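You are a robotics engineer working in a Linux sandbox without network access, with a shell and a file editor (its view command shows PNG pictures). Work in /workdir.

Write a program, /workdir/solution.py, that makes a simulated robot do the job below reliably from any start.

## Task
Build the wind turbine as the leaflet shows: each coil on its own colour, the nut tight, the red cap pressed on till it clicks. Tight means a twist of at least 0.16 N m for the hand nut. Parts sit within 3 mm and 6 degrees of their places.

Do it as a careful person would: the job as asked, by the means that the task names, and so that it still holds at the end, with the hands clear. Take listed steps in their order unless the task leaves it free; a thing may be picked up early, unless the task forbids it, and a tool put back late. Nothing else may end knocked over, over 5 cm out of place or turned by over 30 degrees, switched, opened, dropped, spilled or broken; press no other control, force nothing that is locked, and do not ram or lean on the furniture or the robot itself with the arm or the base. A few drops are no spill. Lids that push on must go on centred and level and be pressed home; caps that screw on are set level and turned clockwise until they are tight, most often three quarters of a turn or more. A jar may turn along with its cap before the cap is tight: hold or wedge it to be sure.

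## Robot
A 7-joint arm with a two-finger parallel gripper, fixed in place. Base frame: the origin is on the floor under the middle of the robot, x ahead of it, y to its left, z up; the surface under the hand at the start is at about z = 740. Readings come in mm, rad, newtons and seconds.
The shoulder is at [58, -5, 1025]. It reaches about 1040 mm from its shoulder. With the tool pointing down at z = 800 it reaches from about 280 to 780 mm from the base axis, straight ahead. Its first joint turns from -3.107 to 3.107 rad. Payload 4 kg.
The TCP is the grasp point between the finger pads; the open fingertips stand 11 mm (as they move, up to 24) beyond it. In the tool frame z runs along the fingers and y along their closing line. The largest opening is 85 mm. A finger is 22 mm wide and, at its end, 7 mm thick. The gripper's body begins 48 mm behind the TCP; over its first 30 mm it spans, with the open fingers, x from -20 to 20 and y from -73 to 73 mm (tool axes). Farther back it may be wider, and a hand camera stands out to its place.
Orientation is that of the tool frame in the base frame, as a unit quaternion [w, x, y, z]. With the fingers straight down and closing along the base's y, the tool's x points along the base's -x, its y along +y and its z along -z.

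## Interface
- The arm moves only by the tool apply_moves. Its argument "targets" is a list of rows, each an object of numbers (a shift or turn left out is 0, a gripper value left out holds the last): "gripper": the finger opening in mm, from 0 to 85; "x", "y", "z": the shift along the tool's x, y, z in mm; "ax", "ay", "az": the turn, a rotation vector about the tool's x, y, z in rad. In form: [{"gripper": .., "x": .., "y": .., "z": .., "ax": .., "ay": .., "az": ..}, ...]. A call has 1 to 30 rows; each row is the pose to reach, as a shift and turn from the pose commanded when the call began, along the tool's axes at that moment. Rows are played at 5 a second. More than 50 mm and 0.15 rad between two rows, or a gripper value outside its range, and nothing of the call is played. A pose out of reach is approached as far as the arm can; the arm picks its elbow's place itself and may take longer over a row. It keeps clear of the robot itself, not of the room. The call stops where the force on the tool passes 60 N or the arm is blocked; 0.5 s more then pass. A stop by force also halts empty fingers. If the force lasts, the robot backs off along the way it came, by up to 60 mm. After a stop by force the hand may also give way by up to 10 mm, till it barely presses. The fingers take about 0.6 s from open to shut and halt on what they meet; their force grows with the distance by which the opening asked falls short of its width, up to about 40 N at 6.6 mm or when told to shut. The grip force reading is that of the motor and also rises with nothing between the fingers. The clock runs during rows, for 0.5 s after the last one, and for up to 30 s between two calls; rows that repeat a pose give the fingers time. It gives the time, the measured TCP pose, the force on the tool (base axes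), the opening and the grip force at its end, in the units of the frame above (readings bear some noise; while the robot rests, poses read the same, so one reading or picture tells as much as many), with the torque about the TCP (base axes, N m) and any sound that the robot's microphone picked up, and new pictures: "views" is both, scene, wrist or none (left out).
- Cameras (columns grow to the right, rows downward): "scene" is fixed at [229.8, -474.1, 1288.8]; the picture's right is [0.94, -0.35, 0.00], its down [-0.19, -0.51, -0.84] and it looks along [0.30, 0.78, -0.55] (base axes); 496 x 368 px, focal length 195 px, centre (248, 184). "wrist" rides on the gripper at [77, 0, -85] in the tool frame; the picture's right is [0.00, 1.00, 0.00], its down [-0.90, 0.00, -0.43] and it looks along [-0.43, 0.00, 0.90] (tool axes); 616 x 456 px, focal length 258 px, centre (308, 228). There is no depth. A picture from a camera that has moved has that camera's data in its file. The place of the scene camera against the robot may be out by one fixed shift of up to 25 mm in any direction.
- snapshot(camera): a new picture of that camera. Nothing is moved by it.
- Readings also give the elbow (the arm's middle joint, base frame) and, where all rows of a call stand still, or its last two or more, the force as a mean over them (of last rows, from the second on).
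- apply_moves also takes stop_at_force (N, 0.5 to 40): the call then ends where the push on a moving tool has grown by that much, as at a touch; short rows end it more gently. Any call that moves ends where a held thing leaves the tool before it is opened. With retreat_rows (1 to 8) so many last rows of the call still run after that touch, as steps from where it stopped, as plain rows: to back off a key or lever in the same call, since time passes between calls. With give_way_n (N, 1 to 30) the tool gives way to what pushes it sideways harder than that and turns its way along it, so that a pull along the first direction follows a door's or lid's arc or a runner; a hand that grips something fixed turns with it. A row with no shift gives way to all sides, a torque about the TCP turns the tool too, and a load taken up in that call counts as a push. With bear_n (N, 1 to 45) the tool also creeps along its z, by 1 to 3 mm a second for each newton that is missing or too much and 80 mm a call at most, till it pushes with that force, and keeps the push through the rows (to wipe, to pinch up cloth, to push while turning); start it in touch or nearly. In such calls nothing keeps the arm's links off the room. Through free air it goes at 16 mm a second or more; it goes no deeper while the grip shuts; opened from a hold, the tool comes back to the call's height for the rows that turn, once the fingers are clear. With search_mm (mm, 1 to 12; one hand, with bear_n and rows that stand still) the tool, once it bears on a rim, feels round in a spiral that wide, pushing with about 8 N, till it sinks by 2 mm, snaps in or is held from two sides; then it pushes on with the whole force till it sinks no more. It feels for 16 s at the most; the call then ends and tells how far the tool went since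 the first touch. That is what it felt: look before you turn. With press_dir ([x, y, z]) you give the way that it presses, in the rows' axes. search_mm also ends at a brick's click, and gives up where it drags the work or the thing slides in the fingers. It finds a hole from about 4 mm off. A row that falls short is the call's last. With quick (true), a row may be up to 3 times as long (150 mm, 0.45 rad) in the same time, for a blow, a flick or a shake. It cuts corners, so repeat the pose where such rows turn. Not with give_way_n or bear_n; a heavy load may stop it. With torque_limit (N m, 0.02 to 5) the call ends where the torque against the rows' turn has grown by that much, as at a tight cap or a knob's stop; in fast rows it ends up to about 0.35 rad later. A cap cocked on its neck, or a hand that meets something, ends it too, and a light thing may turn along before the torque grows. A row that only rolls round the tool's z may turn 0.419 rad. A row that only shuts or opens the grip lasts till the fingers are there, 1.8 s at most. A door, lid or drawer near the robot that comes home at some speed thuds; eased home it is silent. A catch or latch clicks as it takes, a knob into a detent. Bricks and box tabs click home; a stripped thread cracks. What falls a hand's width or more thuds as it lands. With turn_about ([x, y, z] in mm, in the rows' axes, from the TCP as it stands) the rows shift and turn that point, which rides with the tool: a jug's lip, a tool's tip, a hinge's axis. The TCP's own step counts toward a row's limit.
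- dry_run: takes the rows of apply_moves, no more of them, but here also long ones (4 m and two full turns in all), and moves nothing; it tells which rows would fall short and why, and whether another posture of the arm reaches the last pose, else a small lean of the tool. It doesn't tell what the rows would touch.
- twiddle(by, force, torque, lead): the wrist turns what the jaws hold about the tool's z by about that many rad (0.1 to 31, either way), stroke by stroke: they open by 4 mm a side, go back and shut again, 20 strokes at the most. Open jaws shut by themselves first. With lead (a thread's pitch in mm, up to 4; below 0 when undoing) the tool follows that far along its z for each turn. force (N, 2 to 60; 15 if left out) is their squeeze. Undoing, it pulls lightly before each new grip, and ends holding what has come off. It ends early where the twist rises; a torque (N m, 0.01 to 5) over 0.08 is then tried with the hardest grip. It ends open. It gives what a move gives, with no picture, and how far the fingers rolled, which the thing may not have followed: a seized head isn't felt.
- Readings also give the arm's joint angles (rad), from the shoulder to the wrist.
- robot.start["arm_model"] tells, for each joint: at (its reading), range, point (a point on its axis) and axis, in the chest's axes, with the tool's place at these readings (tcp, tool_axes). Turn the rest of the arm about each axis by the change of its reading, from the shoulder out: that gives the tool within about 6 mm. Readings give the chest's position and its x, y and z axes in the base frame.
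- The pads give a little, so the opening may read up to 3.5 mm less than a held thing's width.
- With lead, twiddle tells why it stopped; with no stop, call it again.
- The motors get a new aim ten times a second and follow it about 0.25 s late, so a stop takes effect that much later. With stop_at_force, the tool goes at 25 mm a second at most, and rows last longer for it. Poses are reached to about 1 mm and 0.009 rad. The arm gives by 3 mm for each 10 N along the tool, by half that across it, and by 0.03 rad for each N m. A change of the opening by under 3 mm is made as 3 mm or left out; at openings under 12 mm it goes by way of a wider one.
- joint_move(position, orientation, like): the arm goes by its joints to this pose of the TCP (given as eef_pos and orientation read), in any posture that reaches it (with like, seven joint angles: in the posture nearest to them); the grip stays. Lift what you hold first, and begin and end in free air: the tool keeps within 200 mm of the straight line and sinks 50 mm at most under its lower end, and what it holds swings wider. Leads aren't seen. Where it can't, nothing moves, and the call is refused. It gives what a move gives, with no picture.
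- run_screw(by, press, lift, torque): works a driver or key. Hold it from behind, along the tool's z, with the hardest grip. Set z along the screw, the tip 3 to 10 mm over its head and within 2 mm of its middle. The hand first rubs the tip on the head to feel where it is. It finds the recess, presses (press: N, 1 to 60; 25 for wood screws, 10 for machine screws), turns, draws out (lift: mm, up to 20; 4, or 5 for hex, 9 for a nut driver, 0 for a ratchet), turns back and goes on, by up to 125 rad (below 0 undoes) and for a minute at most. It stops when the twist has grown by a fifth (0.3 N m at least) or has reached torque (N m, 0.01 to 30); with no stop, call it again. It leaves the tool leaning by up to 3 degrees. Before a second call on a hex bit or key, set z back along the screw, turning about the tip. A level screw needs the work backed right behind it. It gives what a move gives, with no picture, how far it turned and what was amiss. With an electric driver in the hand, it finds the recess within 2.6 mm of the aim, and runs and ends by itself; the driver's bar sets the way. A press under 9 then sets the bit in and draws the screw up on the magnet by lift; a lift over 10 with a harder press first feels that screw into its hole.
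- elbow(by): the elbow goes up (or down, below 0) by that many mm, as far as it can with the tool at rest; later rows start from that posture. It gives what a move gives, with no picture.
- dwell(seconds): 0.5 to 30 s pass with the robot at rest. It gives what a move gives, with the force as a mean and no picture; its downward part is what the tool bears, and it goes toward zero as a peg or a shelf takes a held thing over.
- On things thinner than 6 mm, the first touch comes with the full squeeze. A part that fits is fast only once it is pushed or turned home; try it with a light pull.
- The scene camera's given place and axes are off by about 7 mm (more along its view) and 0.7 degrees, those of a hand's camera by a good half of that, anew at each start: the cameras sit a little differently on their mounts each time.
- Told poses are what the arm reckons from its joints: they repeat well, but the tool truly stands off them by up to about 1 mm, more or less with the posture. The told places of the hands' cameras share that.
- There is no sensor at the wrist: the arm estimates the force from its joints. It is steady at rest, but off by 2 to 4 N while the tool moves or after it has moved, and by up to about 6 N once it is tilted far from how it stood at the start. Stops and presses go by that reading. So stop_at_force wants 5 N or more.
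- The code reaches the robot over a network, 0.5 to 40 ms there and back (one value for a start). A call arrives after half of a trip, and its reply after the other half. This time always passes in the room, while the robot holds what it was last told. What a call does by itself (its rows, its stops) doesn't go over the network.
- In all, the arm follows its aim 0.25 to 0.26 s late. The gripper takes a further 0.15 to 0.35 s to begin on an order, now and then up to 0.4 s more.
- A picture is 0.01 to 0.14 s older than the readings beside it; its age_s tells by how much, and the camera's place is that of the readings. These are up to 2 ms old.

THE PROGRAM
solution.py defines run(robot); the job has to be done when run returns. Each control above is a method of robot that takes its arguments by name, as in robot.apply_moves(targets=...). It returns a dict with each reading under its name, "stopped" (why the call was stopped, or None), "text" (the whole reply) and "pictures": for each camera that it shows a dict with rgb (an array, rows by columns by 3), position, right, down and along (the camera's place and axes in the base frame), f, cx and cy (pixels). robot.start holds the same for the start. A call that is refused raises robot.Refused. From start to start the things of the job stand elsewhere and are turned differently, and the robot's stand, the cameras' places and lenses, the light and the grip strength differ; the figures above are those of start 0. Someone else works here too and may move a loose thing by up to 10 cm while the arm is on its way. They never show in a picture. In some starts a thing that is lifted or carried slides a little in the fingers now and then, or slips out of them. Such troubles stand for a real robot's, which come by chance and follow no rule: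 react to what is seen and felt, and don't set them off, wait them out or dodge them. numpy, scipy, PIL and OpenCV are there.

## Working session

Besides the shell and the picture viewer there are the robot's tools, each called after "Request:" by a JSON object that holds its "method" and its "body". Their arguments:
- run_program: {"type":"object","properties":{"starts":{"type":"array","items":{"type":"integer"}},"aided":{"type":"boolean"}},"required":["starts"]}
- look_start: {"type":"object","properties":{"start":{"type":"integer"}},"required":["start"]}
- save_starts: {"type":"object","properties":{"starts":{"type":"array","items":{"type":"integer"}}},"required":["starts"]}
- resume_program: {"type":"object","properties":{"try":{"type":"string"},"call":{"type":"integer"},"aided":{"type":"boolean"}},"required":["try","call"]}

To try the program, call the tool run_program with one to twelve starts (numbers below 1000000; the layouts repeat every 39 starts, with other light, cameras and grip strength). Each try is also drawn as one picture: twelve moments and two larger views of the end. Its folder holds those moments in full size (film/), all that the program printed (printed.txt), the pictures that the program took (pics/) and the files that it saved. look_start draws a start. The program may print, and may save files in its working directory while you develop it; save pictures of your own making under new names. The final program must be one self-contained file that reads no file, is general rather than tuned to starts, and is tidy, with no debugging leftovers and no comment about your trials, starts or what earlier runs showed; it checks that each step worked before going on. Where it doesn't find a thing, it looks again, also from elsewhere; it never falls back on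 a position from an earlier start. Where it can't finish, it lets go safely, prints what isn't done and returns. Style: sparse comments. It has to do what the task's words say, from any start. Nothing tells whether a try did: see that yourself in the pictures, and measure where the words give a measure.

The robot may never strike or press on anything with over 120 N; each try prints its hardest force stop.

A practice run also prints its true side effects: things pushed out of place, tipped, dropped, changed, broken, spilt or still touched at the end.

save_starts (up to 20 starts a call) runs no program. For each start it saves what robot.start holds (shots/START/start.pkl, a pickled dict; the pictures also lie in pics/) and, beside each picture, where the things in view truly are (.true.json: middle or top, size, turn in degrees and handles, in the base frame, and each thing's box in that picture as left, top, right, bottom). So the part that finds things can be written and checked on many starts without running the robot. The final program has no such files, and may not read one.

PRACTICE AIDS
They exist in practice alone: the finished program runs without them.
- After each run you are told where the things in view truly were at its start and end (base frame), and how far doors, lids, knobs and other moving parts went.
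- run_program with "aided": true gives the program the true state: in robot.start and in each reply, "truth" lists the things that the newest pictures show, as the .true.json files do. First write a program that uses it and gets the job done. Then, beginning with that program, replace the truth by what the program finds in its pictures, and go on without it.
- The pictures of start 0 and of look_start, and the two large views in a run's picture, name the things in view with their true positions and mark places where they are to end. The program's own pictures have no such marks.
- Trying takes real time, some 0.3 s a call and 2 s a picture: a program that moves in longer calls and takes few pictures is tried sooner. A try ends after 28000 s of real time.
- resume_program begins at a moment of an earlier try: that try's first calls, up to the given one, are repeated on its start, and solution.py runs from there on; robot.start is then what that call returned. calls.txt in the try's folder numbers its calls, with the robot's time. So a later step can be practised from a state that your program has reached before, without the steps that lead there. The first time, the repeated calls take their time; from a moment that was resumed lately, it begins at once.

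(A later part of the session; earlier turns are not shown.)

```bash
cd /workdir && head -24 runs/045_start242/log.txt | cut -c1-300; cut -c1-900 runs/045_start242/replies.txt | sed -n '1,6p;33,44p'; ls runs/045_start242/pics
```

```text
[0 0s 998r] start [669.1 172.4 991.9] [-141.93    0.72] 40.0
[1 899s 1011r]    roll -0.05 True 0.0 [669.1 172.4 992. ] [ 0.8 -0.2  0.9] [0.0, 0.23, 0.1] 31.2
[1 899s 1011r]    left 8.699493304295343
[2 900s 1015r] SHORT the shoulder); short by 0.0 mm and 0.384 rad) | joints allow a turn about the tool's z of: [6.109, 0.0] | chest position: [0.1, 0.1, 1024.7] | chest axes: [[1.0, 0.0, 0.0], [0.0, 1.0, 0.0], [0.0, 0.0, 1.0]]
[2 900s 1015r]    roll -5.42 False 0.04 [669.1 172.5 992.1] [ 0.3 -0.1  1. ] [-0.13, -0.01, 0.18] 40.0
[3 902s 1028r] SHORT the shoulder); short by 0.0 mm and 0.052 rad) | joints allow a turn about the tool's z of: [6.109, 0.0] | chest position: [0.1, 0.1, 1024.7] | chest axes: [[1.0, 0.0, 0.0], [0.0, 1.0, 0.0], [0.0, 0.0, 1.0]]
[3 902s 1028r]    roll -0.05 False -0.0 [669.1 172.4 992.1] [0.2 0.  1. ] [-0.14, -0.02, 0.16] 31.2
[3 902s 1028r]    left 8.69952354236655
[4 903s 1035r] SHORT the shoulder); short by 0.0 mm and 0.297 rad) | joints allow a turn about the tool's z of: [6.109, 0.0] | chest position: [0.1, 0.1, 1024.7] | chest axes: [[1.0, 0.0, 0.0], [0.0, 1.0, 0.0], [0.0, 0.0, 1.0]]
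[4 903s 1035r]    roll -0.6 False 0.0 [669.1 172.4 992.1] [ 0.2 -0.1  1. ] [-0.15, -0.02, 0.16] 31.2
[5 904s 1038r] SHORT the shoulder); short by 0.0 mm and 0.384 rad) | joints allow a turn about the tool's z of: [6.109, 0.0] | chest position: [0.1, 0.1, 1024.7] | chest axes: [[1.0, 0.0, 0.0], [0.0, 1.0, 0.0], [0.0, 0.0, 1.0]]
[5 904s 1038r]    roll -5.46 False 0.0 [669.1 172.4 992.2] [0.4 0.  1. ] [-0.08, -0.04, 0.09] 40.0
[6 906s 1050r] SHORT the shoulder); short by 0.0 mm and 0.052 rad) | joints allow a turn about the tool's z of: [6.109, 0.0] | chest position: [0.1, 0.1, 1024.7] | chest axes: [[1.0, 0.0, 0.0], [0.0, 1.0, 0.0], [0.0, 0.0, 1.0]]
[6 906s 1050r]    roll -0.05 False -0.0 [669.1 172.4 992.2] [ 0.3 -0.1  1.1] [-0.1, -0.04, 0.07] 31.2
[6 906s 1050r]    left 8.699524503472077
[7 907s 1057r] SHORT the shoulder); short by 0.0 mm and 0.297 rad) | joints allow a turn about the tool's z of: [6.109, 0.0] | chest position: [0.1, 0.1, 1024.7] | chest axes: [[1.0, 0.0, 0.0], [0.0, 1.0, 0.0], [0.0, 0.0, 1.0]]
[7 907s 1057r]    roll -0.6 False 0.0 [669.1 172.4 992.2] [ 0.2 -0.1  1.1] [-0.09, -0.07, 0.06] 31.2
[8 908s 1060r] SHORT the shoulder); short by 0.0 mm and 0.384 rad) | joints allow a turn about the tool's z of: [6.109, 0.0] | chest position: [0.1, 0.1, 1024.7] | chest axes: [[1.0, 0.0, 0.0], [0.0, 1.0, 0.0], [0.0, 0.0, 1.0]]
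[8 908s 1060r]    roll -5.46 False 0.0 [669.1 172.4 991.6] [ 0.2 -0.1  0.7] [-0.13, 0.05, 0.11] 40.0
[9 910s 1067r] SHORT the shoulder); short by 0.0 mm and 0.052 rad) | joints allow a turn about the tool's z of: [6.109, 0.0] | chest position: [0.1, 0.1, 1024.7] | chest axes: [[1.0, 0.0, 0.0], [0.0, 1.0, 0.0], [0.0, 0.0, 1.0]]
[9 910s 1067r]    roll -0.05 False 0.0 [669.1 172.4 991.6] [ 0.3 -0.1  0.7] [-0.13, 0.05, 0.09] 31.2
[9 910s 1067r]    left 8.699524503472077
[10 911s 1073r] SHORT the shoulder); short by 0.0 mm and 0.297 rad) | joints allow a turn about the tool's z of: [6.109, 0.0] | chest position: [0.1, 0.1, 1024.7] | chest axes: [[1.0, 0.0, 0.0], [0.0, 1.0, 0.0], [0.0, 0.0, 1.0]]
[10 911s 1073r]    roll -0.6 False 0.0 [669.1 172.4 991.6] [ 0.3 -0.1  0.8] [-0.12, 0.05, 0.07] 31.2
1 apply_moves {'targets': 3, 'torque_limit': 0.25} clock: 898.6 | eef_pos: [669.1, 172.4, 992.0] | orientation: [0.007, -0.325, 0.946, 0.002] | ft_force: [0.8, -0.2, 0.9] | wrist_torque: [0.0, 0.23, 0.1] | grip_width: 31.2 | grip_force: 26.3 | joint angles: [-0.002, 1.285, -1.986, 0.709, 1.696, 2.042, 3.068] | elbow: [462.0, -14.8, 1149.0] | joints allow a turn about the tool's z of: [6.109, 0.0] | chest position: [0.1, 0.1, 1024.7] | chest axes: [[1.0, 0.0, 0.0], [0.0, 1.0, 0.0], [0.0, 0.0, 1.0]]
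2 apply_moves {'targets': 15} clock: 899.9 | eef_pos: [669.1, 172.5, 992.1] | orientation: [0.007, -0.325, 0.946, 0.002] | ft_force: [0.3, -0.1, 1.0] | wrist_torque: [-0.13, -0.01, 0.18] | grip_width: 40.0 | grip_force: 0.1 | joint angles: [-0.002, 1.285, -1.986, 0.709, 1.696, 2.042, 3.068] | elbow: [462.0, -14.8, 1149.0] | out of reach, approached as far as the arm can: row 2 (row 2: joint 6, 7 at its end (1 is at the shoulder); short by 0.0 mm and 0.384 rad) | joints allow a turn about the tool's z of: [6.109, 0.0] | chest position: [0.1, 0.1, 1024.7] | chest axes: [[1.0, 0.0, 0.0], [0.0, 1.0, 0.0], [0.0, 0.0, 1.0]]
3 apply_moves {'targets': 3, 'torque_limit': 0.25} clock: 901.9 | eef_pos: [669.1, 172.4, 992.1] | orientation: [0.007, -0.325, 0.946, 0.002] | ft_force: [0.2, 0.0, 1.0] | wrist_torque: [-0.14, -0.02, 0.16] | grip_width: 31.2 | grip_force: 26.6 | joint angles: [-0.002, 1.285, -1.986, 0.709, 1.696, 2.042, 3.067] | elbow: [462.0, -14.8, 1149.0] | out of reach, approached as far as the arm can: row 3 (row 3: joint 6, 7 at its end (1 is at the shoulder); short by 0.0 mm and 0.052 rad) | joints allow a turn about the tool's z of: [6.109, 0.0] | chest position: [0.1, 0.1, 1024.7] | chest axes: [[1.0, 0.0, 0.0], [0.0, 1.0, 0.0], [0.0, 0.0, 1.0]]
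4 apply_moves {'targets': 3} clock: 902.8 | eef_pos: [669.1, 172.4, 992.1] | orientation: [0.007, -0.325, 0.946, 0.002] | ft_force: [0.2, -0.1, 1.0] | wrist_torque: [-0.15, -0.02, 0.16] | grip_width: 31.2 | grip_force: 26.3 | joint angles: [-0.002, 1.285, -1.986, 0.709, 1.696, 2.042, 3.067] | elbow: [462.0, -14.8, 1149.0] | out of reach, approached as far as the arm can: row 2 (row 2: joint 6, 7 at its end (1 is at the shoulder); short by 0.0 mm and 0.297 rad) | joints allow a turn about the tool's z of: [6.109, 0.0] | chest position: [0.1, 0.1, 1024.7] | chest axes: [[1.0, 0.0, 0.0], [0.0, 1.0, 0.0], [0.0, 0.0, 1.0]]
5 apply_moves {'targets': 15} clock: 904.1 | eef_pos: [669.1, 172.4, 992.2] | orientation: [0.007, -0.325, 0.946, 0.002] | ft_force: [0.4, 0.0, 1.0] | wrist_torque: [-0.08, -0.04, 0.09] | grip_width: 40.0 | grip_force: 0.0 | joint angles: [-0.002, 1.285, -1.986, 0.709, 1.696, 2.042, 3.067] | elbow: [462.0, -14.8, 1149.0] | out of reach, approached as far as the arm can: row 2 (row 2: joint 6, 7 at its end (1 is at the shoulder); short by 0.0 mm and 0.384 rad) | joints allow a turn about the tool's z of: [6.109, 0.0] | chest position: [0.1, 0.1, 1024.7] | chest axes: [[1.0, 0.0, 0.0], [0.0, 1.0, 0.0], [0.0, 0.0, 1.0]]
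6 apply_moves {'targets': 3, 'torque_limit': 0.25} clock: 906.2 | eef_pos: [669.1, 172.4, 992.2] | orientation: [0.006, -0.325, 0.946, 0.002] | ft_force: [0.3, -0.1, 1.1] | wrist_torque: [-0.1, -0.04, 0.07] | grip_width: 31.2 | grip_force: 26.3 | joint angles: [-0.002, 1.285, -1.986, 0.709, 1.696, 2.042, 3.067] | elbow: [462.0, -14.8, 1149.0] | out of reach, approached as far as the arm can: row 3 (row 3: joint 6, 7 at its end (1 is at the shoulder); short by 0.0 mm and 0.052 rad) | joints allow a turn about the tool's z of: [6.109, 0.0] | chest position: [0.1, 0.1, 1024.7] | chest axes: [[1.0, 0.0, 0.0], [0.0, 1.0, 0.0], [0.0, 0.0, 1.0]]
33 twiddle {'by': 4, 'lead': 1.25, 'torque': 0.3, 'force': 20} clock: 956.2 | eef_pos: [677.1, 171.6, 990.0] | orientation: [-0.016, 0.997, -0.07, 0.016] | ft_force: [-0.3, -0.4, 1.2] | mean force: [0.42, 0.0, 0.02] | wrist_torque: [-0.05, 0.12, -0.01] | grip_width: 46.8 | grip_force: 0.1 | joint angles: [0.134, 0.871, -0.387, 0.74, 0.279, 1.525, -0.531] | elbow: [377.9, 37.0, 1298.0] | chest position: [0.1, 0.1, 1024.7] | chest axes: [[1.0, 0.0, 0.0], [0.0, 1.0, 0.0], [0.0, 0.0, 1.0]] | fingers rolled: 3.997 | strokes: 2
34 twiddle {'by': 4, 'lead': 1.25, 'torque': 0.3, 'force': 20} clock: 976.7 | eef_pos: [670.1, 173.2, 989.3] | orientation: [-0.025, 0.883, -0.47, 0.008] | ft_force: [0.3, 0.1, 2.2] | mean force: [0.23, -0.67, 2.5] | wrist_torque: [-0.13, 0.3, 0.14] | grip_width: 46.4 | grip_force: 0.0 | joint angles: [0.255, 0.813, -0.019, 0.808, -0.012, 1.473, -1.244] | elbow: [356.9, 71.8, 1313.9] | chest position: [0.1, 0.1, 1024.7] | chest axes: [[1.0, 0.0, 0.0], [0.0, 1.0, 0.0], [0.0, 0.0, 1.0]] | fingers rolled: 3.997 | strokes: 3
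35 twiddle {'by': 4, 'lead': 1.25, 'torque': 0.3, 'force': 20} clock: 997.5 | eef_pos: [669.4, 173.2, 988.3] | orientation: [0.029, -0.617, 0.786, -0.004] | ft_force: [0.4, 0.0, 1.0] | mean force: [0.44, 0.01, 0.76] | wrist_torque: [-0.13, 0.06, 0.25] | grip_width: 45.1 | grip_force: 0.1 | joint angles: [0.367, 0.803, 0.262, 0.841, -0.209, 1.461, -1.981] | elbow: [345.9, 102.9, 1316.1] | chest position: [0.1, 0.1, 1024.7] | chest axes: [[1.0, 0.0, 0.0], [0.0, 1.0, 0.0], [0.0, 0.0, 1.0]] | fingers rolled: 3.997 | strokes: 3
36 twiddle {'by': 4, 'lead': 1.25, 'torque': 0.3, 'force': 20} clock: 1017.3 | eef_pos: [668.4, 172.5, 987.8] | orientation: [0.03, -0.24, 0.97, 0.004] | ft_force: [1.8, 0.4, 0.7] | mean force: [1.4, 0.44, 0.85] | wrist_torque: [-0.12, 0.36, 0.02] | grip_width: 45.1 | grip_force: 0.0 | joint angles: [0.447, 0.812, 0.459, 0.859, -0.342, 1.47, -2.759] | elbow: [339.8, 127.0, 1311.9] | chest position: [0.1, 0.1, 1024.7] | chest axes: [[1.0, 0.0, 0.0], [0.0, 1.0, 0.0], [0.0, 0.0, 1.0]] | fingers rolled: 3.997 | strokes: 2
37 twiddle {'by': 4, 'lead': 1.25, 'torque': 0.3, 'force': 20} clock: 1047.2 | eef_pos: [668.9, 172.8, 986.7] | orientation: [-0.018, 0.982, -0.184, 0.027] | ft_force: [0.4, 1.1, 1.9] | mean force: [0.77, 1.14, 1.72] | wrist_torque: [-0.1, 0.35, 0.09] | grip_width: 45.1 | grip_force: 0.0 | joint angles: [0.279, 0.794, 0.024, 0.853, -0.026, 1.431, -0.632] | elbow: [350.1, 77.1, 1320.1] | chest position: [0.1, 0.1, 1024.7] | chest axes: [[1.0, 0.0, 0.0], [0.0, 1.0, 0.0], [0.0, 0.0, 1.0]] | fingers rolled: 3.997 | strokes: 3
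38 twiddle {'by': 4, 'lead': 1.25, 'torque': 0.3, 'force': 20} clock: 1067.5 | eef_pos: [669.2, 173.9, 985.8] | orientation: [-0.028, 0.822, -0.569, 0.021] | ft_force: [0.6, 1.2, 1.5] | mean force: [0.84, 0.46, 1.64] | wrist_torque: [-0.21, 0.15, 0.25] | grip_width: 45.6 | grip_force: 0.1 | joint angles: [0.354, 0.789, 0.204, 0.871, -0.155, 1.424, -1.407] | elbow: [343.0, 99.0, 1320.1] | chest position: [0.1, 0.1, 1024.7] | chest axes: [[1.0, 0.0, 0.0], [0.0, 1.0, 0.0], [0.0, 0.0, 1.0]] | fingers rolled: 3.997 | strokes: 3
39 twiddle {'by': 4, 'lead': 1.25, 'torque': 0.3, 'force': 20} clock: 1088.1 | eef_pos: [669.2, 173.5, 985.2] | orientation: [0.035, -0.519, 0.854, -0.008] | ft_force: [-0.4, 0.5, 1.6] | mean force: [-0.31, 0.38, 0.94] | wrist_torque: [-0.19, 0.12, 0.19] | grip_width: 45.6 | grip_force: 0.1 | joint angles: [0.424, 0.796, 0.384, 0.883, -0.284, 1.431, -2.18] | elbow: [338.2, 119.0, 1317.0] | chest position: [0.1, 0.1, 1024.7] | chest axes: [[1.0, 0.0, 0.0], [0.0, 1.0, 0.0], [0.0, 0.0, 1.0]] | fingers rolled: 3.997 | strokes: 3
40 twiddle {'by': 4, 'lead': 1.25, 'torque': 0.3, 'force': 20} clock: 1118.7 | eef_pos: [668.6, 172.5, 984.3] | orientation: [-0.009, 0.992, 0.119, 0.037] | ft_force: [1.2, 1.0, 1.9] | mean force: [0.83, 0.99, 1.96] | wrist_torque: [-0.22, 0.35, 0.07] | grip_width: 46.4 | grip_force: 0.1 | joint angles: [0.241, 0.785, -0.079, 0.885, 0.052, 1.398, -0.059] | elbow: [350.1, 65.1, 1323.0] | chest position: [0.1, 0.1, 1024.7] | chest axes: [[1.0, 0.0, 0.0], [0.0, 1.0, 0.0], [0.0, 0.0, 1.0]] | fingers rolled: 3.997 | strokes: 3
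41 apply_moves {'targets': 3} clock: 1120.1 | eef_pos: [668.6, 172.5, 984.3] | orientation: [-0.009, 0.992, 0.119, 0.037] | ft_force: [1.2, 1.0, 1.9] | mean force: [1.2, 0.97, 1.87] | wrist_torque: [-0.22, 0.35, 0.07] | grip_width: 39.1 | grip_force: 0.0 | joint angles: [0.241, 0.785, -0.079, 0.885, 0.052, 1.398, -0.059] | elbow: [350.1, 65.1, 1323.0] | joints allow a turn about the tool's z of: [3.316, -3.491] | chest position: [0.1, 0.1, 1024.7] | chest axes: [[1.0, 0.0, 0.0], [0.0, 1.0, 0.0], [0.0, 0.0, 1.0]]
42 apply_moves {'targets': 1, 'views': 'wrist'} clock: 1120.8 | eef_pos: [668.6, 172.5, 984.3] | orientation: [-0.009, 0.992, 0.119, 0.037] | ft_force: [1.2, 1.0, 1.8] | mean force: [1.21, 0.97, 1.85] | wrist_torque: [-0.23, 0.35, 0.08] | grip_width: 39.1 | grip_force: 0.0 | joint angles: [0.241, 0.785, -0.079, 0.885, 0.052, 1.398, -0.059] | elbow: [350.1, 65.1, 1323.0] | joints allow a turn about the tool's z of: [3.316, -3.491] | chest position: [0.1, 0.1, 1024.7] | chest axes: [[1.0, 0.0, 0.0], [0.0, 1.0, 0.0], [0.0, 0.0, 1.0]]
43 apply_moves {'targets': 2} clock: 1121.7 | eef_pos: [668.9, 172.5, 1026.4] | orientation: [-0.009, 0.992, 0.119, 0.037] | ft_force: [-0.2, 1.1, 1.3] | wrist_torque: [0.03, 0.12, 0.0] | grip_width: 39.1 | grip_force: 0.0 | joint angles: [0.244, 0.78, -0.075, 0.757, 0.049, 1.529, -0.056] | elbow: [348.1, 65.7, 1324.3] | joints allow a turn about the tool's z of: [3.316, -3.316] | chest position: [0.1, 0.1, 1024.7] | chest axes: [[1.0, 0.0, 0.0], [0.0, 1.0, 0.0], [0.0, 0.0, 1.0]]
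44 apply_moves {'targets': 1, 'views': 'wrist'} clock: 1122.4 | eef_pos: [668.9, 172.5, 1026.1] | orientation: [-0.009, 0.992, 0.119, 0.037] | ft_force: [-0.1, 1.1, 1.5] | mean force: [-0.08, 1.08, 1.54] | wrist_torque: [0.09, 0.11, -0.01] | grip_width: 39.1 | grip_force: 0.0 | joint angles: [0.244, 0.782, -0.075, 0.757, 0.049, 1.529, -0.056] | elbow: [348.1, 65.7, 1324.3] | joints allow a turn about the tool's z of: [3.316, -3.316] | chest position: [0.1, 0.1, 1024.7] | chest axes: [[1.0, 0.0, 0.0], [0.0, 1.0, 0.0], [0.0, 0.0, 1.0]]
551_wrist.json
551_wrist.png
553_wrist.json
553_wrist.png
```

```bash
cd /workdir && ls runs/044_start242; sed -n '415,470p' runs/044_start242/calls.txt | cut -c1-330
```

```text
calls.txt
film
film.png
pics
printed.txt
solution.py
415 816.1 s apply_moves
416 818.1 s apply_moves
417 818.8 s apply_moves
418 820.3 s apply_moves
419 821.9 s elbow
420 826.3 s apply_moves
421 827.0 s apply_moves
422 827.8 s apply_moves
423 831.0 s apply_moves
424 831.7 s apply_moves
425 832.9 s apply_moves
426 839.5 s apply_moves
427 846.1 s apply_moves
428 852.2 s apply_moves
429 854.2 s apply_moves
430 855.5 s apply_moves
431 858.0 s apply_moves
432 860.3 s apply_moves
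433 861.2 s apply_moves
434 863.2 s apply_moves
435 865.2 s apply_moves
436 866.5 s apply_moves
437 868.5 s apply_moves
438 869.8 s apply_moves
439 871.8 s apply_moves
440 873.1 s apply_moves
441 874.8 s apply_moves
442 876.0 s apply_moves
443 878.0 s apply_moves
444 879.3 s apply_moves
445 881.3 s apply_moves
446 882.4 s apply_moves
447 884.4 s apply_moves
448 885.3 s apply_moves
449 886.6 s apply_moves
450 888.8 s apply_moves
451 890.1 s apply_moves
452 892.1 s apply_moves
453 893.5 s apply_moves
454 895.5 s apply_moves
455 896.6 s apply_moves
456 907.3 s twiddle
457 927.8 s twiddle
458 947.9 s twiddle
459 978.1 s twiddle
460 998.2 s twiddle
461 1018.4 s twiddle
462 1038.3 s twiddle
463 1067.8 s twiddle
464 1069.3 s apply_moves
465 1070.5 s apply_moves
466 1071.2 s apply_moves
467 1075.2 s apply_moves
468 1075.9 s apply_moves
469 1077.5 s apply_moves
470 1078.2 s apply_moves
```

```bash
cd /workdir && cat src/a_geom.py; grep -n "def to_state" -A22 src/e_plan.py
```

```text
"""Builds the wind turbine kit in the leaflet's twelve steps, guided by the wrist camera."""
import copy
import itertools
from collections import namedtuple
from contextlib import suppress
from functools import lru_cache

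import cv2
import numpy as np
from numpy.linalg import inv
from scipy.ndimage import distance_transform_edt
from scipy.optimize import least_squares
from scipy.spatial import cKDTree
from scipy.spatial.transform import Rotation

DEG = np.pi / 180
UP = np.array([0.0, 0.0, 1.0])


class Trouble(Exception):
    """A step did not work; it may be tried again."""


# ---------------------------------------------------------------- geometry

def wrap(a, period=2 * np.pi):
    return (a + period / 2) % period - period / 2


def polar(r, a, z=0.0):
    return np.stack(np.broadcast_arrays(r * np.cos(a), r * np.sin(a), z), -1)


def unit(v):
    return v / (np.linalg.norm(v, axis=-1, keepdims=True) + 1e-12)


def rot(vector):
    return Rotation.from_rotvec(vector).as_matrix()


def rotvec(matrix):
    return Rotation.from_matrix(matrix).as_rotvec()


def frame(p, R=np.eye(3)):
    T = np.eye(4)
    T[:3, :3], T[:3, 3] = R, p
    return T


def flat(p, yaw=0.0):
    return frame(p, rot(UP * yaw))


def carry(T, points):
    return points @ T[:3, :3].T + T[:3, 3]


def shifted(T, d):
    return frame(T[:3, 3] + d, T[:3, :3])


def raised(poses, by):
    return poses + np.outer([0, 0, by, 0], [0, 0, 0, 1])


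def yaw_of(T):
    return np.arctan2(-T[0, 1], T[1, 1])


def tilt_of(T):
    return np.arccos(np.clip(T[2, 2], -1, 1))


def steps(start, goal, length, angle):
    """Evenly spaced poses that lead straight to the goal."""
    d, turn = goal[:3, 3] - start[:3, 3], rotvec(goal[:3, :3] @ start[:3, :3].T)
    n = int(max(np.linalg.norm(d) / length, np.linalg.norm(turn) / angle)) + 1
    return [frame(start[:3, 3] + d * t, rot(turn * t) @ start[:3, :3]) for t in np.arange(1, n + 1) / n]


def gap(a, b):
    return float(np.hypot(a[0] - b[0], a[1] - b[1]))


def attitude(yaw, lean=0.0):
    """Tool axes: the camera's side points along yaw, and the hand leans over to that side."""
    yaw, lean = np.broadcast_arrays(yaw, lean)
    x = polar(np.cos(lean), yaw, -np.sin(lean))
    y = polar(1.0, yaw - np.pi / 2)
    return np.stack([x, y, np.cross(x, y)], -1)


def heading(T):
    """Yaw and lean of a tool pose."""
    return np.arctan2(T[..., 0, 1], -T[..., 1, 1]), np.arctan2(-T[..., 2, 0], -T[..., 2, 2])


# ---------------------------------------------------------------- arm and hand

SHOULDER = np.array([60.0, 0.0, 1025.0])
UPPER_ARM, FOREARM, HAND_LENGTH = 420.8, 314.3, 309.5
LENS = frame([77.0, 0.0, -84.3], rot([0, -0.4446, 0]) @ rot(UP * np.pi / 2))


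def azimuth(p):
    return np.arctan2(p[..., 1], p[..., 0] - SHOULDER[0])


def posture(p, R):
    """Elbow-up joint angles, their least room to a limit (rad), the elbow and the wrist."""
    x, z = R[..., 0], R[..., 2]
    wrist = p - HAND_LENGTH * z
    az, w = azimuth(wrist), wrist - SHOULDER
    fold = ((w ** 2).sum(-1) - UPPER_ARM ** 2 - FOREARM ** 2) / (2 * UPPER_ARM * FOREARM)
    q4 = np.arccos(np.clip(fold, -1, 1))
    q2 = (np.arctan2(np.hypot(w[..., 0], w[..., 1]), w[..., 2])
          - np.arctan2(FOREARM * np.sin(q4), UPPER_ARM + FOREARM * np.cos(q4)))
    fore = polar(np.sin(q2 + q4), az, np.cos(q2 + q4))
    under = polar(np.cos(q2 + q4), az, -np.sin(q2 + q4))
    along = (z * fore).sum(-1)
    q6 = np.arccos(np.clip(along, -1, 1))
    q5 = np.arctan2((z * polar(1.0, az - np.pi / 2)).sum(-1), (z * under).sum(-1))
    x0 = unit(fore - along[..., None] * z)
    q7 = np.arctan2((np.cross(x, x0) * z).sum(-1), (x0 * x).sum(-1))
    room = np.min([q4 - 0.3, 2.45 - q4, q6 - 0.3, 2.0 - q6, 2.2 - abs(q5), 2.92 - abs(q7)], 0)
    elbow = SHOULDER + UPPER_ARM * polar(np.sin(q2), az, np.cos(q2))
    return np.stack([az, q2, 0 * az, q4, q5, q6, q7], -1), room, elbow, wrist


def tip_length(opening):
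    """How far the fingertips stand beyond the TCP; they swing out as they close."""
    return 11 + 0.93 * (np.sqrt(57.15 ** 2 - (opening / 2 - 5) ** 2) - 43.1)


def hand_boxes(opening):
    """The gripper as boxes (low corner, high corner) in the tool frame; the two pads come first."""
    y, z = opening / 2, tip_length(opening)
    finger = [([-11, y, z - 10], [11, y + 8, z]), ([-11, y, z - 38], [11, y + 13, z - 10]),
              ([-14, y, z - 56], [14, y + 29, z - 38]), ([-20, 0, -96], [20, max(66, y + 31), z - 52])]
    boxes = []
    for lo, hi in finger:
        boxes += [(lo, hi), ([lo[0], -hi[1], lo[2]], [hi[0], -lo[1], hi[2]])]
    return np.array(boxes, float)


def box_spheres(lo, hi, radius):
    axes = [np.linspace(a + radius, b - radius, int((b - a) / radius / 1.4 + 0.6))
            if b - a > 2 * radius else [(a + b) / 2] for a, b in zip(lo, hi)]
    return [(*c, radius * 1.22) for c in itertools.product(*axes)]


@lru_cache
def hand_spheres(opening):
    """The hand with its camera, its boxes and the wrist, as spheres (x, y, z, radius)."""
    spheres = []
    for (lo, hi), radius in zip(hand_boxes(opening), (4, 4, 6.5, 6.5, 9, 9, 11, 11)):
        spheres += box_spheres(lo, hi, radius)
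    spheres += box_spheres([-53, -18, -129], [-30, 18, -89], 7)
    spheres += box_spheres([58, -15, -124], [99, 15, -88], 10)
    spheres += box_spheres([37, -46, -172], [88, 46, -144], 13)
    spheres += [(48, 0, -122, 10)] + [(0, 0, z, 40) for z in range(-115, -250, -20)]
    spheres += [(0, 0, z, 52) for z in (-265, -290, -315)]
    return np.array(spheres)


92:def to_state(T):
93-    """A tool pose as radius, azimuth, height, yaw from the azimuth and lean."""
94-    p, (yaw, lean) = T[..., :3, 3], heading(T)
95-    radius = np.linalg.norm((p - SHOULDER)[..., :2], axis=-1)
96-    return np.stack([radius, azimuth(p), p[..., 2], wrap(yaw - azimuth(p)), lean], -1)
97-
98-
99-def to_poses(states):
100-    radius, az, z, yaw, lean = states.T
101-    poses = np.tile(np.eye(4), (len(states), 1, 1))
102-    poses[:, :3, 3], poses[:, :3, :3] = polar(radius, az, z) + [SHOULDER[0], 0, 0], attitude(yaw + az, lean)
103-    return poses
104-
105-
106-def rows_between(a, b):
107-    radius, az, z, yaw, lean = np.moveaxis(b - a, -1, 0)
108-    length = np.sqrt(radius ** 2 + z ** 2 + (np.maximum(a[..., 0], b[..., 0]) * az) ** 2)
109-    return np.maximum(length / 36, np.hypot(az + yaw, lean) / 0.125)
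110-
111-
112-def between(a, b, density=1):
113-    n = int(rows_between(a, b) * density) + 1
114-    return a + (b - a) * (np.arange(1, n + 1) / n)[:, None]
```

```bash
cd /workdir && cat src/e_plan.py
```

```text
# ---------------------------------------------------------------- planning

FAR, CRUISE, SHAFT_REACH = 30.0, 82.0, 645.0
LEANS = {"scoop": (0, 18, -18), "nut": (0,), "cap": (0,), "bush": (0, 35),
         **{c + " coil": (0, 18, -18, 35, -35) for c in COLOURS}}
ANY_LEAN = (0, -18, 35, -35, -48, -60)
Grasp = namedtuple("Grasp", "hold width opening cost")
Plan = namedtuple("Plan", "part grasp tool seat")
Shove = namedtuple("Shove", "tool shift opening")


class Seat(namedtuple("Seat", "kind parent offset")):
    """A place for a part: on a built part or, without a parent, on the table."""

    @property
    def pose(self):
        return self.parent.pose @ self.offset if self.parent else self.offset

    @property
    def on_shaft(self):
        return bool(self.parent) and gap(self.offset[:3, 3], (0, 0)) < 1


def pinch(at, yaw, lean, height, width, past=None):
    """The tool pose whose pads close on the upright line through a point, their lowest corner at a height."""
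    R, side = attitude(yaw, lean), 1 if lean >= 0 else -1
    offset = 11 - 7.5 * min(abs(lean) / (35 * DEG), 1.3) if past is None else 22 * np.cos(lean) - past
    return frame(at + polar(side * offset, yaw, height) - R @ [side * 11, 0, tip_length(width)], R)


def grasps(kind, leans=None):
    """The ways to hold a part, in its own frame and leaving out symmetric twins."""
    shape, found = SHAPES[kind], []
    for lean in np.array(leans or LEANS.get(kind, (35,))) * DEG:
        if kind == "scoop":
            for a, flip in itertools.product(np.arange(54, 127, 12) * DEG, (-1, 1)):
                hold = pinch(polar(SCOOP_ARC - 1.3, a), a + flip * np.pi / 2, lean, 36, 7)
                found.append(Grasp(hold, 6 + 5 * abs(np.sin(lean)), 22, 25 * abs(lean) + 3 * abs(a - np.pi / 2)))
        elif kind.endswith("disc"):
            # The pads have to come down between the inner pegs.
            ways = [(a, 0, 0) for a in range(0, 120, 15)] if shape.pegs is None else \
                [(0, 0, 0), (-6, 0, 2), (6, 0, 2), (60, -1.3, 0)]
            for turn, shift, cost in ways if abs(lean) > 30 * DEG else ():
                yaw = turn * DEG + (shape.pegs or 0)
                hold = pinch(polar(shift, yaw), yaw + np.pi * (lean < 0), lean, shape.thickness + 5.5, 26)
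                found.append(Grasp(hold, 26, 40, cost + 12 * abs(lean)))
        else:
            width = 2 * shape.radius
            found.append(Grasp(pinch(np.zeros(3), 0.0, lean, 2.5, width), width, width + 14, 12 * abs(lean)))
    return found


def side_grasps(kind):
    """The ways to hold a part that lies on its side, with the pads just clear of what it lies on."""
    radius = SHAPES[kind].radius
    width, height, past, yaws = (66.6, 28, 4.6, (-90, 90)) if kind == "scoop" else \
        (2 * radius, 1.5, min(radius - 1.8, 12), (0,))
    return [Grasp(pinch(np.zeros(3), yaw * DEG, side * lean * DEG, height, width, past), width, width + 15,
                  abs(lean - 55) / 8) for lean in (55, 45, 65, 35, 75, 90) for side in (1, -1) for yaw in yaws]


def all_grasps(part):
    fallen = tilt_of(part.pose) > FALLEN and part.shape.radius < 80
    return (side_grasps(part.kind) if fallen else []) + grasps(part.kind, ANY_LEAN)


def twins(shape, pose):
    """The poses in which a part looks the same; of a round part, one has its y level."""
    if not shape.period:
        pose = pose @ flat([0, 0, 0], np.arctan2(pose[2, 1], pose[2, 0]))
    poses = [pose]
    if tilt_of(pose) > FALLEN and shape.fallen is not shape:
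        poses.append(pose @ frame(UP * shape.height, rot([np.pi, 0, 0])))
    return np.array([p @ flat([0, 0, 0], a) for p in poses for a in np.arange(0, 6.28, shape.period or 10 * DEG)])


def backed(poses):
    """Tool poses drawn back along the fingers till these are clear of the shaft."""
    return poses @ frame([0, 0, -70 if np.max(abs(heading(poses)[1])) > 0.3 else -42])


def lowest(poses, spheres):
    return (poses[:, 2, 3, None] + poses[:, 2, :3] @ spheres[:, :3].T - spheres[:, 3]).min(1)


def cylinder_gaps(points, cylinders):
    side = np.linalg.norm(points[:, None, :2] - cylinders[:, :2], axis=-1) - cylinders[:, 2]
    above = np.maximum(points[:, 2:] - cylinders[:, 4], cylinders[:, 3] - points[:, 2:])
    return (np.hypot(side.clip(0), above.clip(0)) + np.maximum(side, above).clip(None, 0)).min(1)


def to_state(T):
    """A tool pose as radius, azimuth, height, yaw from the azimuth and lean."""
    p, (yaw, lean) = T[..., :3, 3], heading(T)
    radius = np.linalg.norm((p - SHOULDER)[..., :2], axis=-1)
    return np.stack([radius, azimuth(p), p[..., 2], wrap(yaw - azimuth(p)), lean], -1)


def to_poses(states):
    radius, az, z, yaw, lean = states.T
    poses = np.tile(np.eye(4), (len(states), 1, 1))
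    poses[:, :3, 3], poses[:, :3, :3] = polar(radius, az, z) + [SHOULDER[0], 0, 0], attitude(yaw + az, lean)
    return poses


def rows_between(a, b):
    radius, az, z, yaw, lean = np.moveaxis(b - a, -1, 0)
    length = np.sqrt(radius ** 2 + z ** 2 + (np.maximum(a[..., 0], b[..., 0]) * az) ** 2)
    return np.maximum(length / 36, np.hypot(az + yaw, lean) / 0.125)


def between(a, b, density=1):
    n = int(rows_between(a, b) * density) + 1
    return a + (b - a) * (np.arange(1, n + 1) / n)[:, None]


def connect(start, goal, advance, table):
    """Grows a tree of free moves from either state till they meet; advance tells how far a move gets."""
    rng, trees = np.random.default_rng(0), ([[start]], [[goal]])
    low, high = np.minimum(start, goal), np.maximum(start, goal)
    low = [340, low[1] - 0.3, table + 110, low[3] - 0.4, -0.4]
    high = [700, high[1] + 0.3, table + 380, high[3] + 0.4, 0.6]

    def grow(tree, target):
        branch = tree[rows_between(np.array([b[-1] for b in tree]), target).argmin()]
        tip = advance(branch[-1], target)
        if tip is not branch[-1]:
            tree.append(branch := branch + [tip])
        return branch

    for k in range(2500):
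        tree, other = trees[k % 2], trees[1 - k % 2]
        if k < 6:
            target = tree[0][0] + [0, 0, 60 * (k // 2), 0, 0]
        elif rng.random() < 0.5:
            target = rng.uniform(low, high)
        else:
            target = tree[rng.integers(len(tree))][-1] + rng.normal(0, [50, 0.1, 40, 0.2, 0.12])
        branch = grow(tree, target)
        meeting = grow(other, branch[-1])
        if meeting[-1] is branch[-1]:
            return (branch + meeting[-2::-1])[::-1 if k % 2 else 1]
    raise Trouble("there is no free way for the arm")


def shorten(path, advance):
    """Cuts a path's corners where the way is free; each corner costs a pause."""
    def cost(p):
        return sum(rows_between(a, b) + 3 for a, b in zip(p, p[1:]))

    rng, tried = np.random.default_rng(0), set()
    for _ in range(90):
        if len(path) < 3:
            break
        i, j = np.sort(rng.choice(len(path) - 1, 2, replace=False))
        s, t = rng.uniform(-1, 1, 2).clip(0)
        a, b = path[i] + s * (path[i + 1] - path[i]), path[j + 1] + t * (path[j] - path[j + 1])
        trial = path[:i + 1] + [a] * int(s > 0) + [b] * int(t > 0) + path[j + 1:]
        if cost(trial) < cost(path) - 1 and (*a, *b) not in tried:
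            tried.add((*a, *b))
            path = trial if advance(a, b) is b else path
    return path


class Bench:
    """What stands on the table, and the ways round it."""

    def __init__(self, table):
        self.table, self.things, self.ever_bare = table, [], np.zeros(CELLS, bool)
        self.set_clutter(np.zeros((0, 3)), self.ever_bare)

    def set_clutter(self, tops, bare):
        columns = [tops[tops[:, 2] - d > self.table] - UP * d for d in range(0, 270, 30)]
        self.clutter, self.bare = cKDTree(np.vstack(columns + [[0, 0, 0]])), bare
        self.ever_bare |= bare

    def loose(self, kind=None):
        return [t for t in self.things if not t.built and kind in (None, t.kind)]

    def stack(self):
        return [t for t in self.things if t.built]

    def plate(self):
        """The topmost of the base and the built discs."""
        return [t for t in self.stack() if t.shape.radius > 80][-1]

    def besides(self, *things):
        return [t for t in self.things if t not in things]

    @staticmethod
    def missing(things):
        return {kind: n - sum(t.kind == kind for t in things) for kind, n in KIT.items()}

    def add_to_stack(self, part):
        part.built = True
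        self.things = self.besides(part) + [part]

    def move_stack(self, change):
        for thing in self.stack():
            thing.pose = change @ thing.pose

    def open_seats(self):
        """The seats that the leaflet's current step still has to fill."""
        stack, plate = self.stack(), self.plate()
        base, missing = stack[0], self.missing(stack)

        def vacant(seats):
            return [s for s in seats if not any(
                t.kind == s.kind and np.linalg.norm(t.at - s.pose[:3, 3]) < 10 for t in stack)]

        for colour in COLOURS:
            if missing[colour + " coil"]:
                return vacant([Seat(colour + " coil", base, flat(seat_offset(k)))
                               for k in range(6) if COLOURS[k % 3] == colour])
        if missing["bearing"] == 2:
            return [Seat("bearing", base, flat(UP * 28))]
        if plate is base:
            return [Seat("magnet disc", base, flat(UP * 40, -90 * DEG))]
        if missing["cover disc"]:
            pegs, top = plate.shape.pegs, plate.shape.thickness
            scoops = vacant([Seat("scoop", plate, flat(polar(49, a + pegs, top), a + pegs)) for a in THIRDS])
            above = "pegged disc" if missing["pegged disc"] else "cover disc"
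            return scoops or [Seat(above, plate, flat(UP * (top + SCOOP_HEIGHT), pegs))]
        return [Seat(kind, plate, flat(UP * height))
                for kind, height in (("bearing", 23), ("bush", 35), ("nut", 47), ("cap", 63)) if missing[kind]][:1]

    def clearance(self, poses, spheres, things):
        """The least gap round the arm at each pose; far below 0 where the pose is out of reach."""
        p, R = poses[:, :3, 3], poses[:, :3, :3]
        _, room, elbow, wrist = posture(p, R)
        ok, result = room >= -0.03, np.full(len(poses), -99.0)
        if not ok.any():
            return result
        forearm = wrist[:, None] + (elbow - wrist)[:, None] * np.linspace(0.15, 1, 6)[:, None]
        centres = np.concatenate([p[:, None] + spheres[:, :3] @ R.transpose(0, 2, 1), forearm], 1)[ok]
        radii = np.broadcast_to(np.r_[spheres[:, 3], [52] * 6], centres.shape[:2])
        low = centres[..., 2] - radii
        gaps = np.minimum(low - self.table + np.where(radii < 8, 14, 0), FAR)
        for thing in things:
            radius, height, slant = thing.shape.radius, thing.shape.height, thing.slant
            near = low < thing.at[2] + height + slant * radius + FAR
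            near &= np.linalg.norm(centres[..., :2] - thing.at[:2], axis=-1) - radii < radius + slant * height + FAR
            if near.any():
                gaps[near] = np.minimum(gaps[near], cylinder_gaps(centres[near], thing.cylinders()) - radii[near])
        distance = self.clutter.query(centres, distance_upper_bound=90)[0]
        result[ok] = np.minimum(gaps, distance - radii - 6).min(1)
        return result

    def worst(self, stages, spheres, things):
        """The least clearance over several stages, each an array with a pose for every option."""
        level = abs(stages[0][:, 2, 1]) < 0.36
        least = FAR * (level & (lowest(stages[0], spheres) > self.table - 0.5))
        for poses in stages:
            alive = least > 0
            if alive.any():
                least[alive] = np.minimum(least[alive], self.clearance(poses[alive], spheres, things))
        return least

    def route(self, start, goal, spheres, things):
        """Tool poses, a row each, that lead from start to goal clear of everything and above the parts."""
        ends = np.array([start, goal])
        slack, floors = np.minimum(self.clearance(ends, spheres, things) - 1, 5), lowest(ends, spheres) - 1

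        def free(poses):
            away = np.linalg.norm(poses[:, None, :2, 3] - ends[:, :2, 3], axis=-1)
            ok = lowest(poses, spheres) >= np.minimum((floors + away).min(1), self.table + CRUISE - 6)
            ok &= posture(poses[:, :3, 3], poses[:, :3, :3])[1] > -0.02
            return ok & (self.clearance(poses, spheres, things) >= np.minimum((slack + 0.25 * away).min(1), 16))

        def advance(a, b):
            states = between(a, b, 3)
            for k in range(0, len(states), 12):
                ok = free(to_poses(states[k:k + 12]))
                if not ok.all():
                    return states[k + ok.argmin() - 1] if k + ok.argmin() else a
            return b

        path = shorten(connect(*to_state(ends), advance, self.table), advance)
        rows = [s for a, b in zip(path, path[1:]) for s in [*between(a, b), b, b]]
        return list(to_poses(np.array(rows))[:-3]) + [goal]

    def rate(self, stages, opening, things):
        """A cost for each option: low with room to spare, infinite without."""
        clear = self.worst(stages, hand_spheres(opening), things)
        room = np.min([posture(poses[:, :3, 3], poses[:, :3, :3])[1] for poses in stages], 0)
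        cost = 30 / (1 + clear.clip(0, 14)) + 14 * (0.45 - room).clip(0) + 20 * abs(stages[0][:, 2, 1])
        return np.where((clear > 1) & (room > 0), cost, np.inf)

    def rate_picks(self, tools, grasp, things):
        arrival = to_poses(to_state(raised(tools, CRUISE)))
        return self.rate([tools, arrival] + [raised(tools, d) for d in (15, 35, 58)], grasp.opening, things)

    def pickable(self, part, things):
        poses = twins(part.shape, part.pose)
        return any((self.rate_picks(poses @ g.hold, g, things) < 16).any() for g in all_grasps(part))

    def hemmed_in(self, kind, pose):
        """Whether the finished turbine would keep the hand from a part that stands there."""
        base = self.things[0]
        tower = [base] + [Thing("cover disc", raised(base.pose, z)) for z in range(40, 174, 19)]
        return gap(pose[:3, 3], base.at) < 330 and not self.pickable(Thing(kind, pose), tower)

    def entry_height(self, seat):
        """How far over its seat a part has to be to come in from the side."""
        return self.things[0].at[2] + SHAFT_TOP + 10 - seat.pose[2, 3] if seat.on_shaft else 24.0

    def rate_places(self, seats, hold, grasp, part):
        """The seats in all their equivalent turns, the tool's pose at each, and their costs."""
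        seats = [seat._replace(offset=o) for seat in seats for o in twins(SHAPES[seat.kind], seat.offset)]
        tools, height = np.array([seat.pose @ hold for seat in seats]), self.entry_height(seats[0])
        stages = [raised(tools, d) for d in np.linspace(0, height, 2 + int(height / 40))]
        if seats[0].on_shaft:
            others = [t for t in self.loose() if t is not part]
            return seats, tools, self.rate(stages + [backed(tools)], grasp.opening, others)
        return seats, tools, self.rate(stages + [raised(tools, 50)], grasp.width + 8, self.besides(part))

    def plan(self, parts, seats, ways=None):
        """The part, grasp and seat that leave the most room, with a short way between them; or None."""
        best, least = None, np.inf
        for grasp, part in itertools.product(sorted(ways or grasps(seats[0].kind), key=lambda g: g.cost), parts):
            if grasp.cost > least:
                break
            tools = twins(part.shape, part.pose) @ grasp.hold
            pick_costs = grasp.cost + self.rate_picks(tools, grasp, self.besides(part))
            if pick_costs.min() < least:
                places, ends, costs = self.rate_places(seats, grasp.hold, grasp, part)
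                costs = costs + pick_costs[:, None] + 0.06 * rows_between(to_state(tools)[:, None], to_state(ends))
                i, j = np.unravel_index(costs.argmin(), costs.shape)
                if costs[i, j] < least:
                    best, least = Plan(part, grasp, tools[i], places[j]), costs[i, j]
        log("plan", seats[0].kind, len(ways or ()), round(least, 1), best and [round(heading(T)[1] / DEG) for T in (best.tool, best.seat.pose @ best.grasp.hold)])  #dbg
        return best

    def plan_move(self, part, seats):
        """A plan that takes a part to one of some seats on the table, with any grasp."""
        return self.plan([part], seats, all_grasps(part)) if seats else None

    def free_seats(self, part):
        """Places on the bare table within easy reach, the roomiest first."""
        edge = distance_transform_edt(self.bare)[::8, ::8].ravel() * CELL
        spots = CORNER + 8 * CELL * np.argwhere(np.ones_like(self.bare[::8, ::8]))
        room, reach = edge - 10, np.linalg.norm(spots - SHOULDER[:2], axis=1)
        for thing in self.besides(part):
            room = np.minimum(room, np.linalg.norm(spots - thing.at[:2], axis=1) - thing.shape.radius)
        room -= part.shape.radius
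        merit = np.minimum(room, 60) - 0.4 * (abs(reach - 520) - 90).clip(0)
        merit -= 0.02 * np.linalg.norm(spots - part.at[:2], axis=1)
        merit[room < 12] = -np.inf
        best = []
        while len(best) < 8 and np.isfinite(merit.max()):
            best.append(spots[merit.argmax()])
            merit[np.linalg.norm(spots - best[-1], axis=1) < 60] = -np.inf
        return [Seat(part.kind, None, flat(np.r_[spot, self.table], a))
                for spot in best for a in np.arange(0, part.shape.period or 0.1, 30 * DEG)]

    def plan_handover(self, parts, seats):
        """A plan that sets one of the parts down where it can be taken with a grasp that suits a seat."""
        for part in sorted(parts, key=lambda t: gap(t.at, SHOULDER)):
            fitting = [g for g in grasps(part.kind) if np.isfinite(self.rate_places(seats, g.hold, g, part)[2]).any()]
            spots = self.free_seats(part)
            if not (fitting and spots):
                continue
            poses = np.array([twins(part.shape, spot.pose) for spot in spots]).reshape(-1, 4, 4)
            costs = np.min([g.cost + self.rate_picks(poses @ g.hold, g, self.besides(part)) for g in fitting], 0)
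            costs = costs.reshape(len(spots), -1).min(1)
            good = [spot for spot, cost in zip(spots, costs) if cost < costs.min() + 3]
            if plan := self.plan_move(part, good):
                return plan
        return None

    def plan_clearing(self, points):
        """A plan that takes the loose part nearest to the points out of the way."""
        def distance(p):
            return min(gap(p, point) for point in points)

        for part in sorted(self.loose(), key=lambda t: distance(t.at) - t.shape.radius)[:5]:
            spots = [s for s in self.free_seats(part) if distance(s.pose[:3, 3]) > distance(part.at) + 60]
            if distance(part.at) > 1 and (plan := self.plan_move(part, spots)):
                return plan
        return None

    def plan_ahead(self, seats):
        """A plan that uses or moves a part while the stack is still low enough to get at it; or None."""
        for part in self.loose() if len(self.stack()) > 7 else ():
            if self.hemmed_in(part.kind, part.pose):
                spots = [s for s in self.free_seats(part) if not self.hemmed_in(s.kind, s.pose)]
                plan = self.plan([part], seats) if part.kind == seats[0].kind else None
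                if plan := plan or self.plan_move(part, spots):
                    return plan
        return None

    def plan_rescue(self, part):
        """A plan that stands a fallen part up on the table or, failing that, lays it where this can be done."""
        seats = self.free_seats(part)
        plan = self.plan_move(part, seats)
        if plan or not seats or tilt_of(part.pose) < FALLEN or part.shape.radius > 80:
            return plan
        lying = np.array([shifted(pose, seat.pose[:3, 3]) for seat in seats if not yaw_of(seat.pose)
                          for pose in resting(part.kind, (90, -90))])
        costs = np.min([self.rate_picks(lying @ flat([0, 0, 0], np.pi / 2 * (part.kind != "scoop")) @ g.hold, g,
                                        self.besides(part)) for g in side_grasps(part.kind) if g.cost < 1], 0)
        return self.plan_move(part, [Seat(part.kind, None, pose) for pose in lying[costs < costs.min() + 1]])

    def free_shifts(self, lengths, sides, reach):
        """The shifts of the stack that keep it clear of the rest and within a reach from the shoulder."""
        base, edge = self.things[0], distance_transform_edt(self.bare) * CELL

        def room(p):
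            return edge[tuple(((p[:2] - CORNER) / CELL).astype(int))]

        for length, side in itertools.product(lengths, sides):
            shift = -polar(length, azimuth(base.at) + side * DEG)
            way = base.at + shift * np.linspace(0.2, 1, 5)[:, None]
            clear = all(gap(p, t.at) > min(93 + t.shape.radius, gap(base.at, t.at)) for t in self.loose() for p in way)
            if clear and 450 < gap(way[-1], SHOULDER) < reach and room(way[-1]) > min(room(base.at), 130):
                yield shift

    def plan_shove(self, tools, shift, opening):
        """The roomiest of some tool poses from which to shift the stack; or None."""
        way = [np.array([shifted(tool, shift * k) for tool in tools]) for k in np.linspace(0, 1, 5)]
        costs = self.rate(way + [backed(way[0]), backed(way[-1])], 30, self.loose())
        return Shove(tools[costs.argmin()], shift, opening) if np.isfinite(costs.min()) else None

    def plan_pull(self):
        """A low grip on the shaft that draws it within reach, since the nut and the cap need the hand upright."""
        tools = np.array([pinch(self.things[0].at, yaw, 35 * DEG, 36, 10) for yaw in np.arange(0, 6.28, 10 * DEG)])
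        for shift in self.free_shifts(range(10, 160, 5), (0, 15, -15, 30, -30, 45, -45), SHAFT_REACH - 10):
            if plan := self.plan_shove(tools, shift, 0):
                return plan
        return None

    def plan_push(self, parts):
        """Fingertips on the base's rim, beside its stub, that push the stack away from a part that it hems in."""
        base = self.things[0]

        def frees(part, shift):
            stack = [Thing(t.kind, shifted(t.pose, shift)) for t in self.stack()]
            return self.pickable(part, stack + [t for t in self.loose() if t is not part])

        for part in (t for t in parts if 85 < gap(t.middle, base.at) < 330 and not frees(t, 0)):
            for shift in self.free_shifts(range(40, 200, 20), sorted(range(-180, 180, 5), key=abs), SHAFT_REACH + 3):
                yaw = np.arctan2(-shift[1], -shift[0])
                tool = pinch(base.at + polar(88, yaw), yaw, 30 * DEG, 2.5, 30, past=0)
                plan = abs(wrap(yaw - yaw_of(base.pose))) > 0.5 and self.plan_shove(tool[None], shift, 30)
                if plan and frees(part, shift) and frees(part, shift - 15 * unit(shift)):
                    return plan
        return None

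    def next_plan(self, seats):
        """A plan that fills one of the seats, or does what is needed first."""
        kind, base = seats[0].kind, self.things[0]
        for part in self.loose():
            if (part.slant > 0.02 or part.at[2] > self.table + 3) and (plan := self.plan_rescue(part)):
                return plan
        parts = self.loose(kind)
        if not parts:
            raise Trouble(f"no {kind} was found")
        if gap(base.at, SHOULDER) > SHAFT_REACH and len(self.stack()) <= 7:
            plan = self.plan_pull() or (self.plan(parts, seats) if kind != "bearing" else None) \
                or self.plan_clearing([base.at - polar(90, azimuth(base.at))])
        else:
            plan = self.plan_ahead(seats) or self.plan(parts, seats)
        plan = plan or self.plan_handover(parts, seats) or self.plan_push(parts) \
            or self.plan_clearing([t.at for t in parts] + [seat.pose[:3, 3] for seat in seats])
        if plan is None:
            raise Trouble(f"there is no way to bring a {kind} to its place")
        return plan
```

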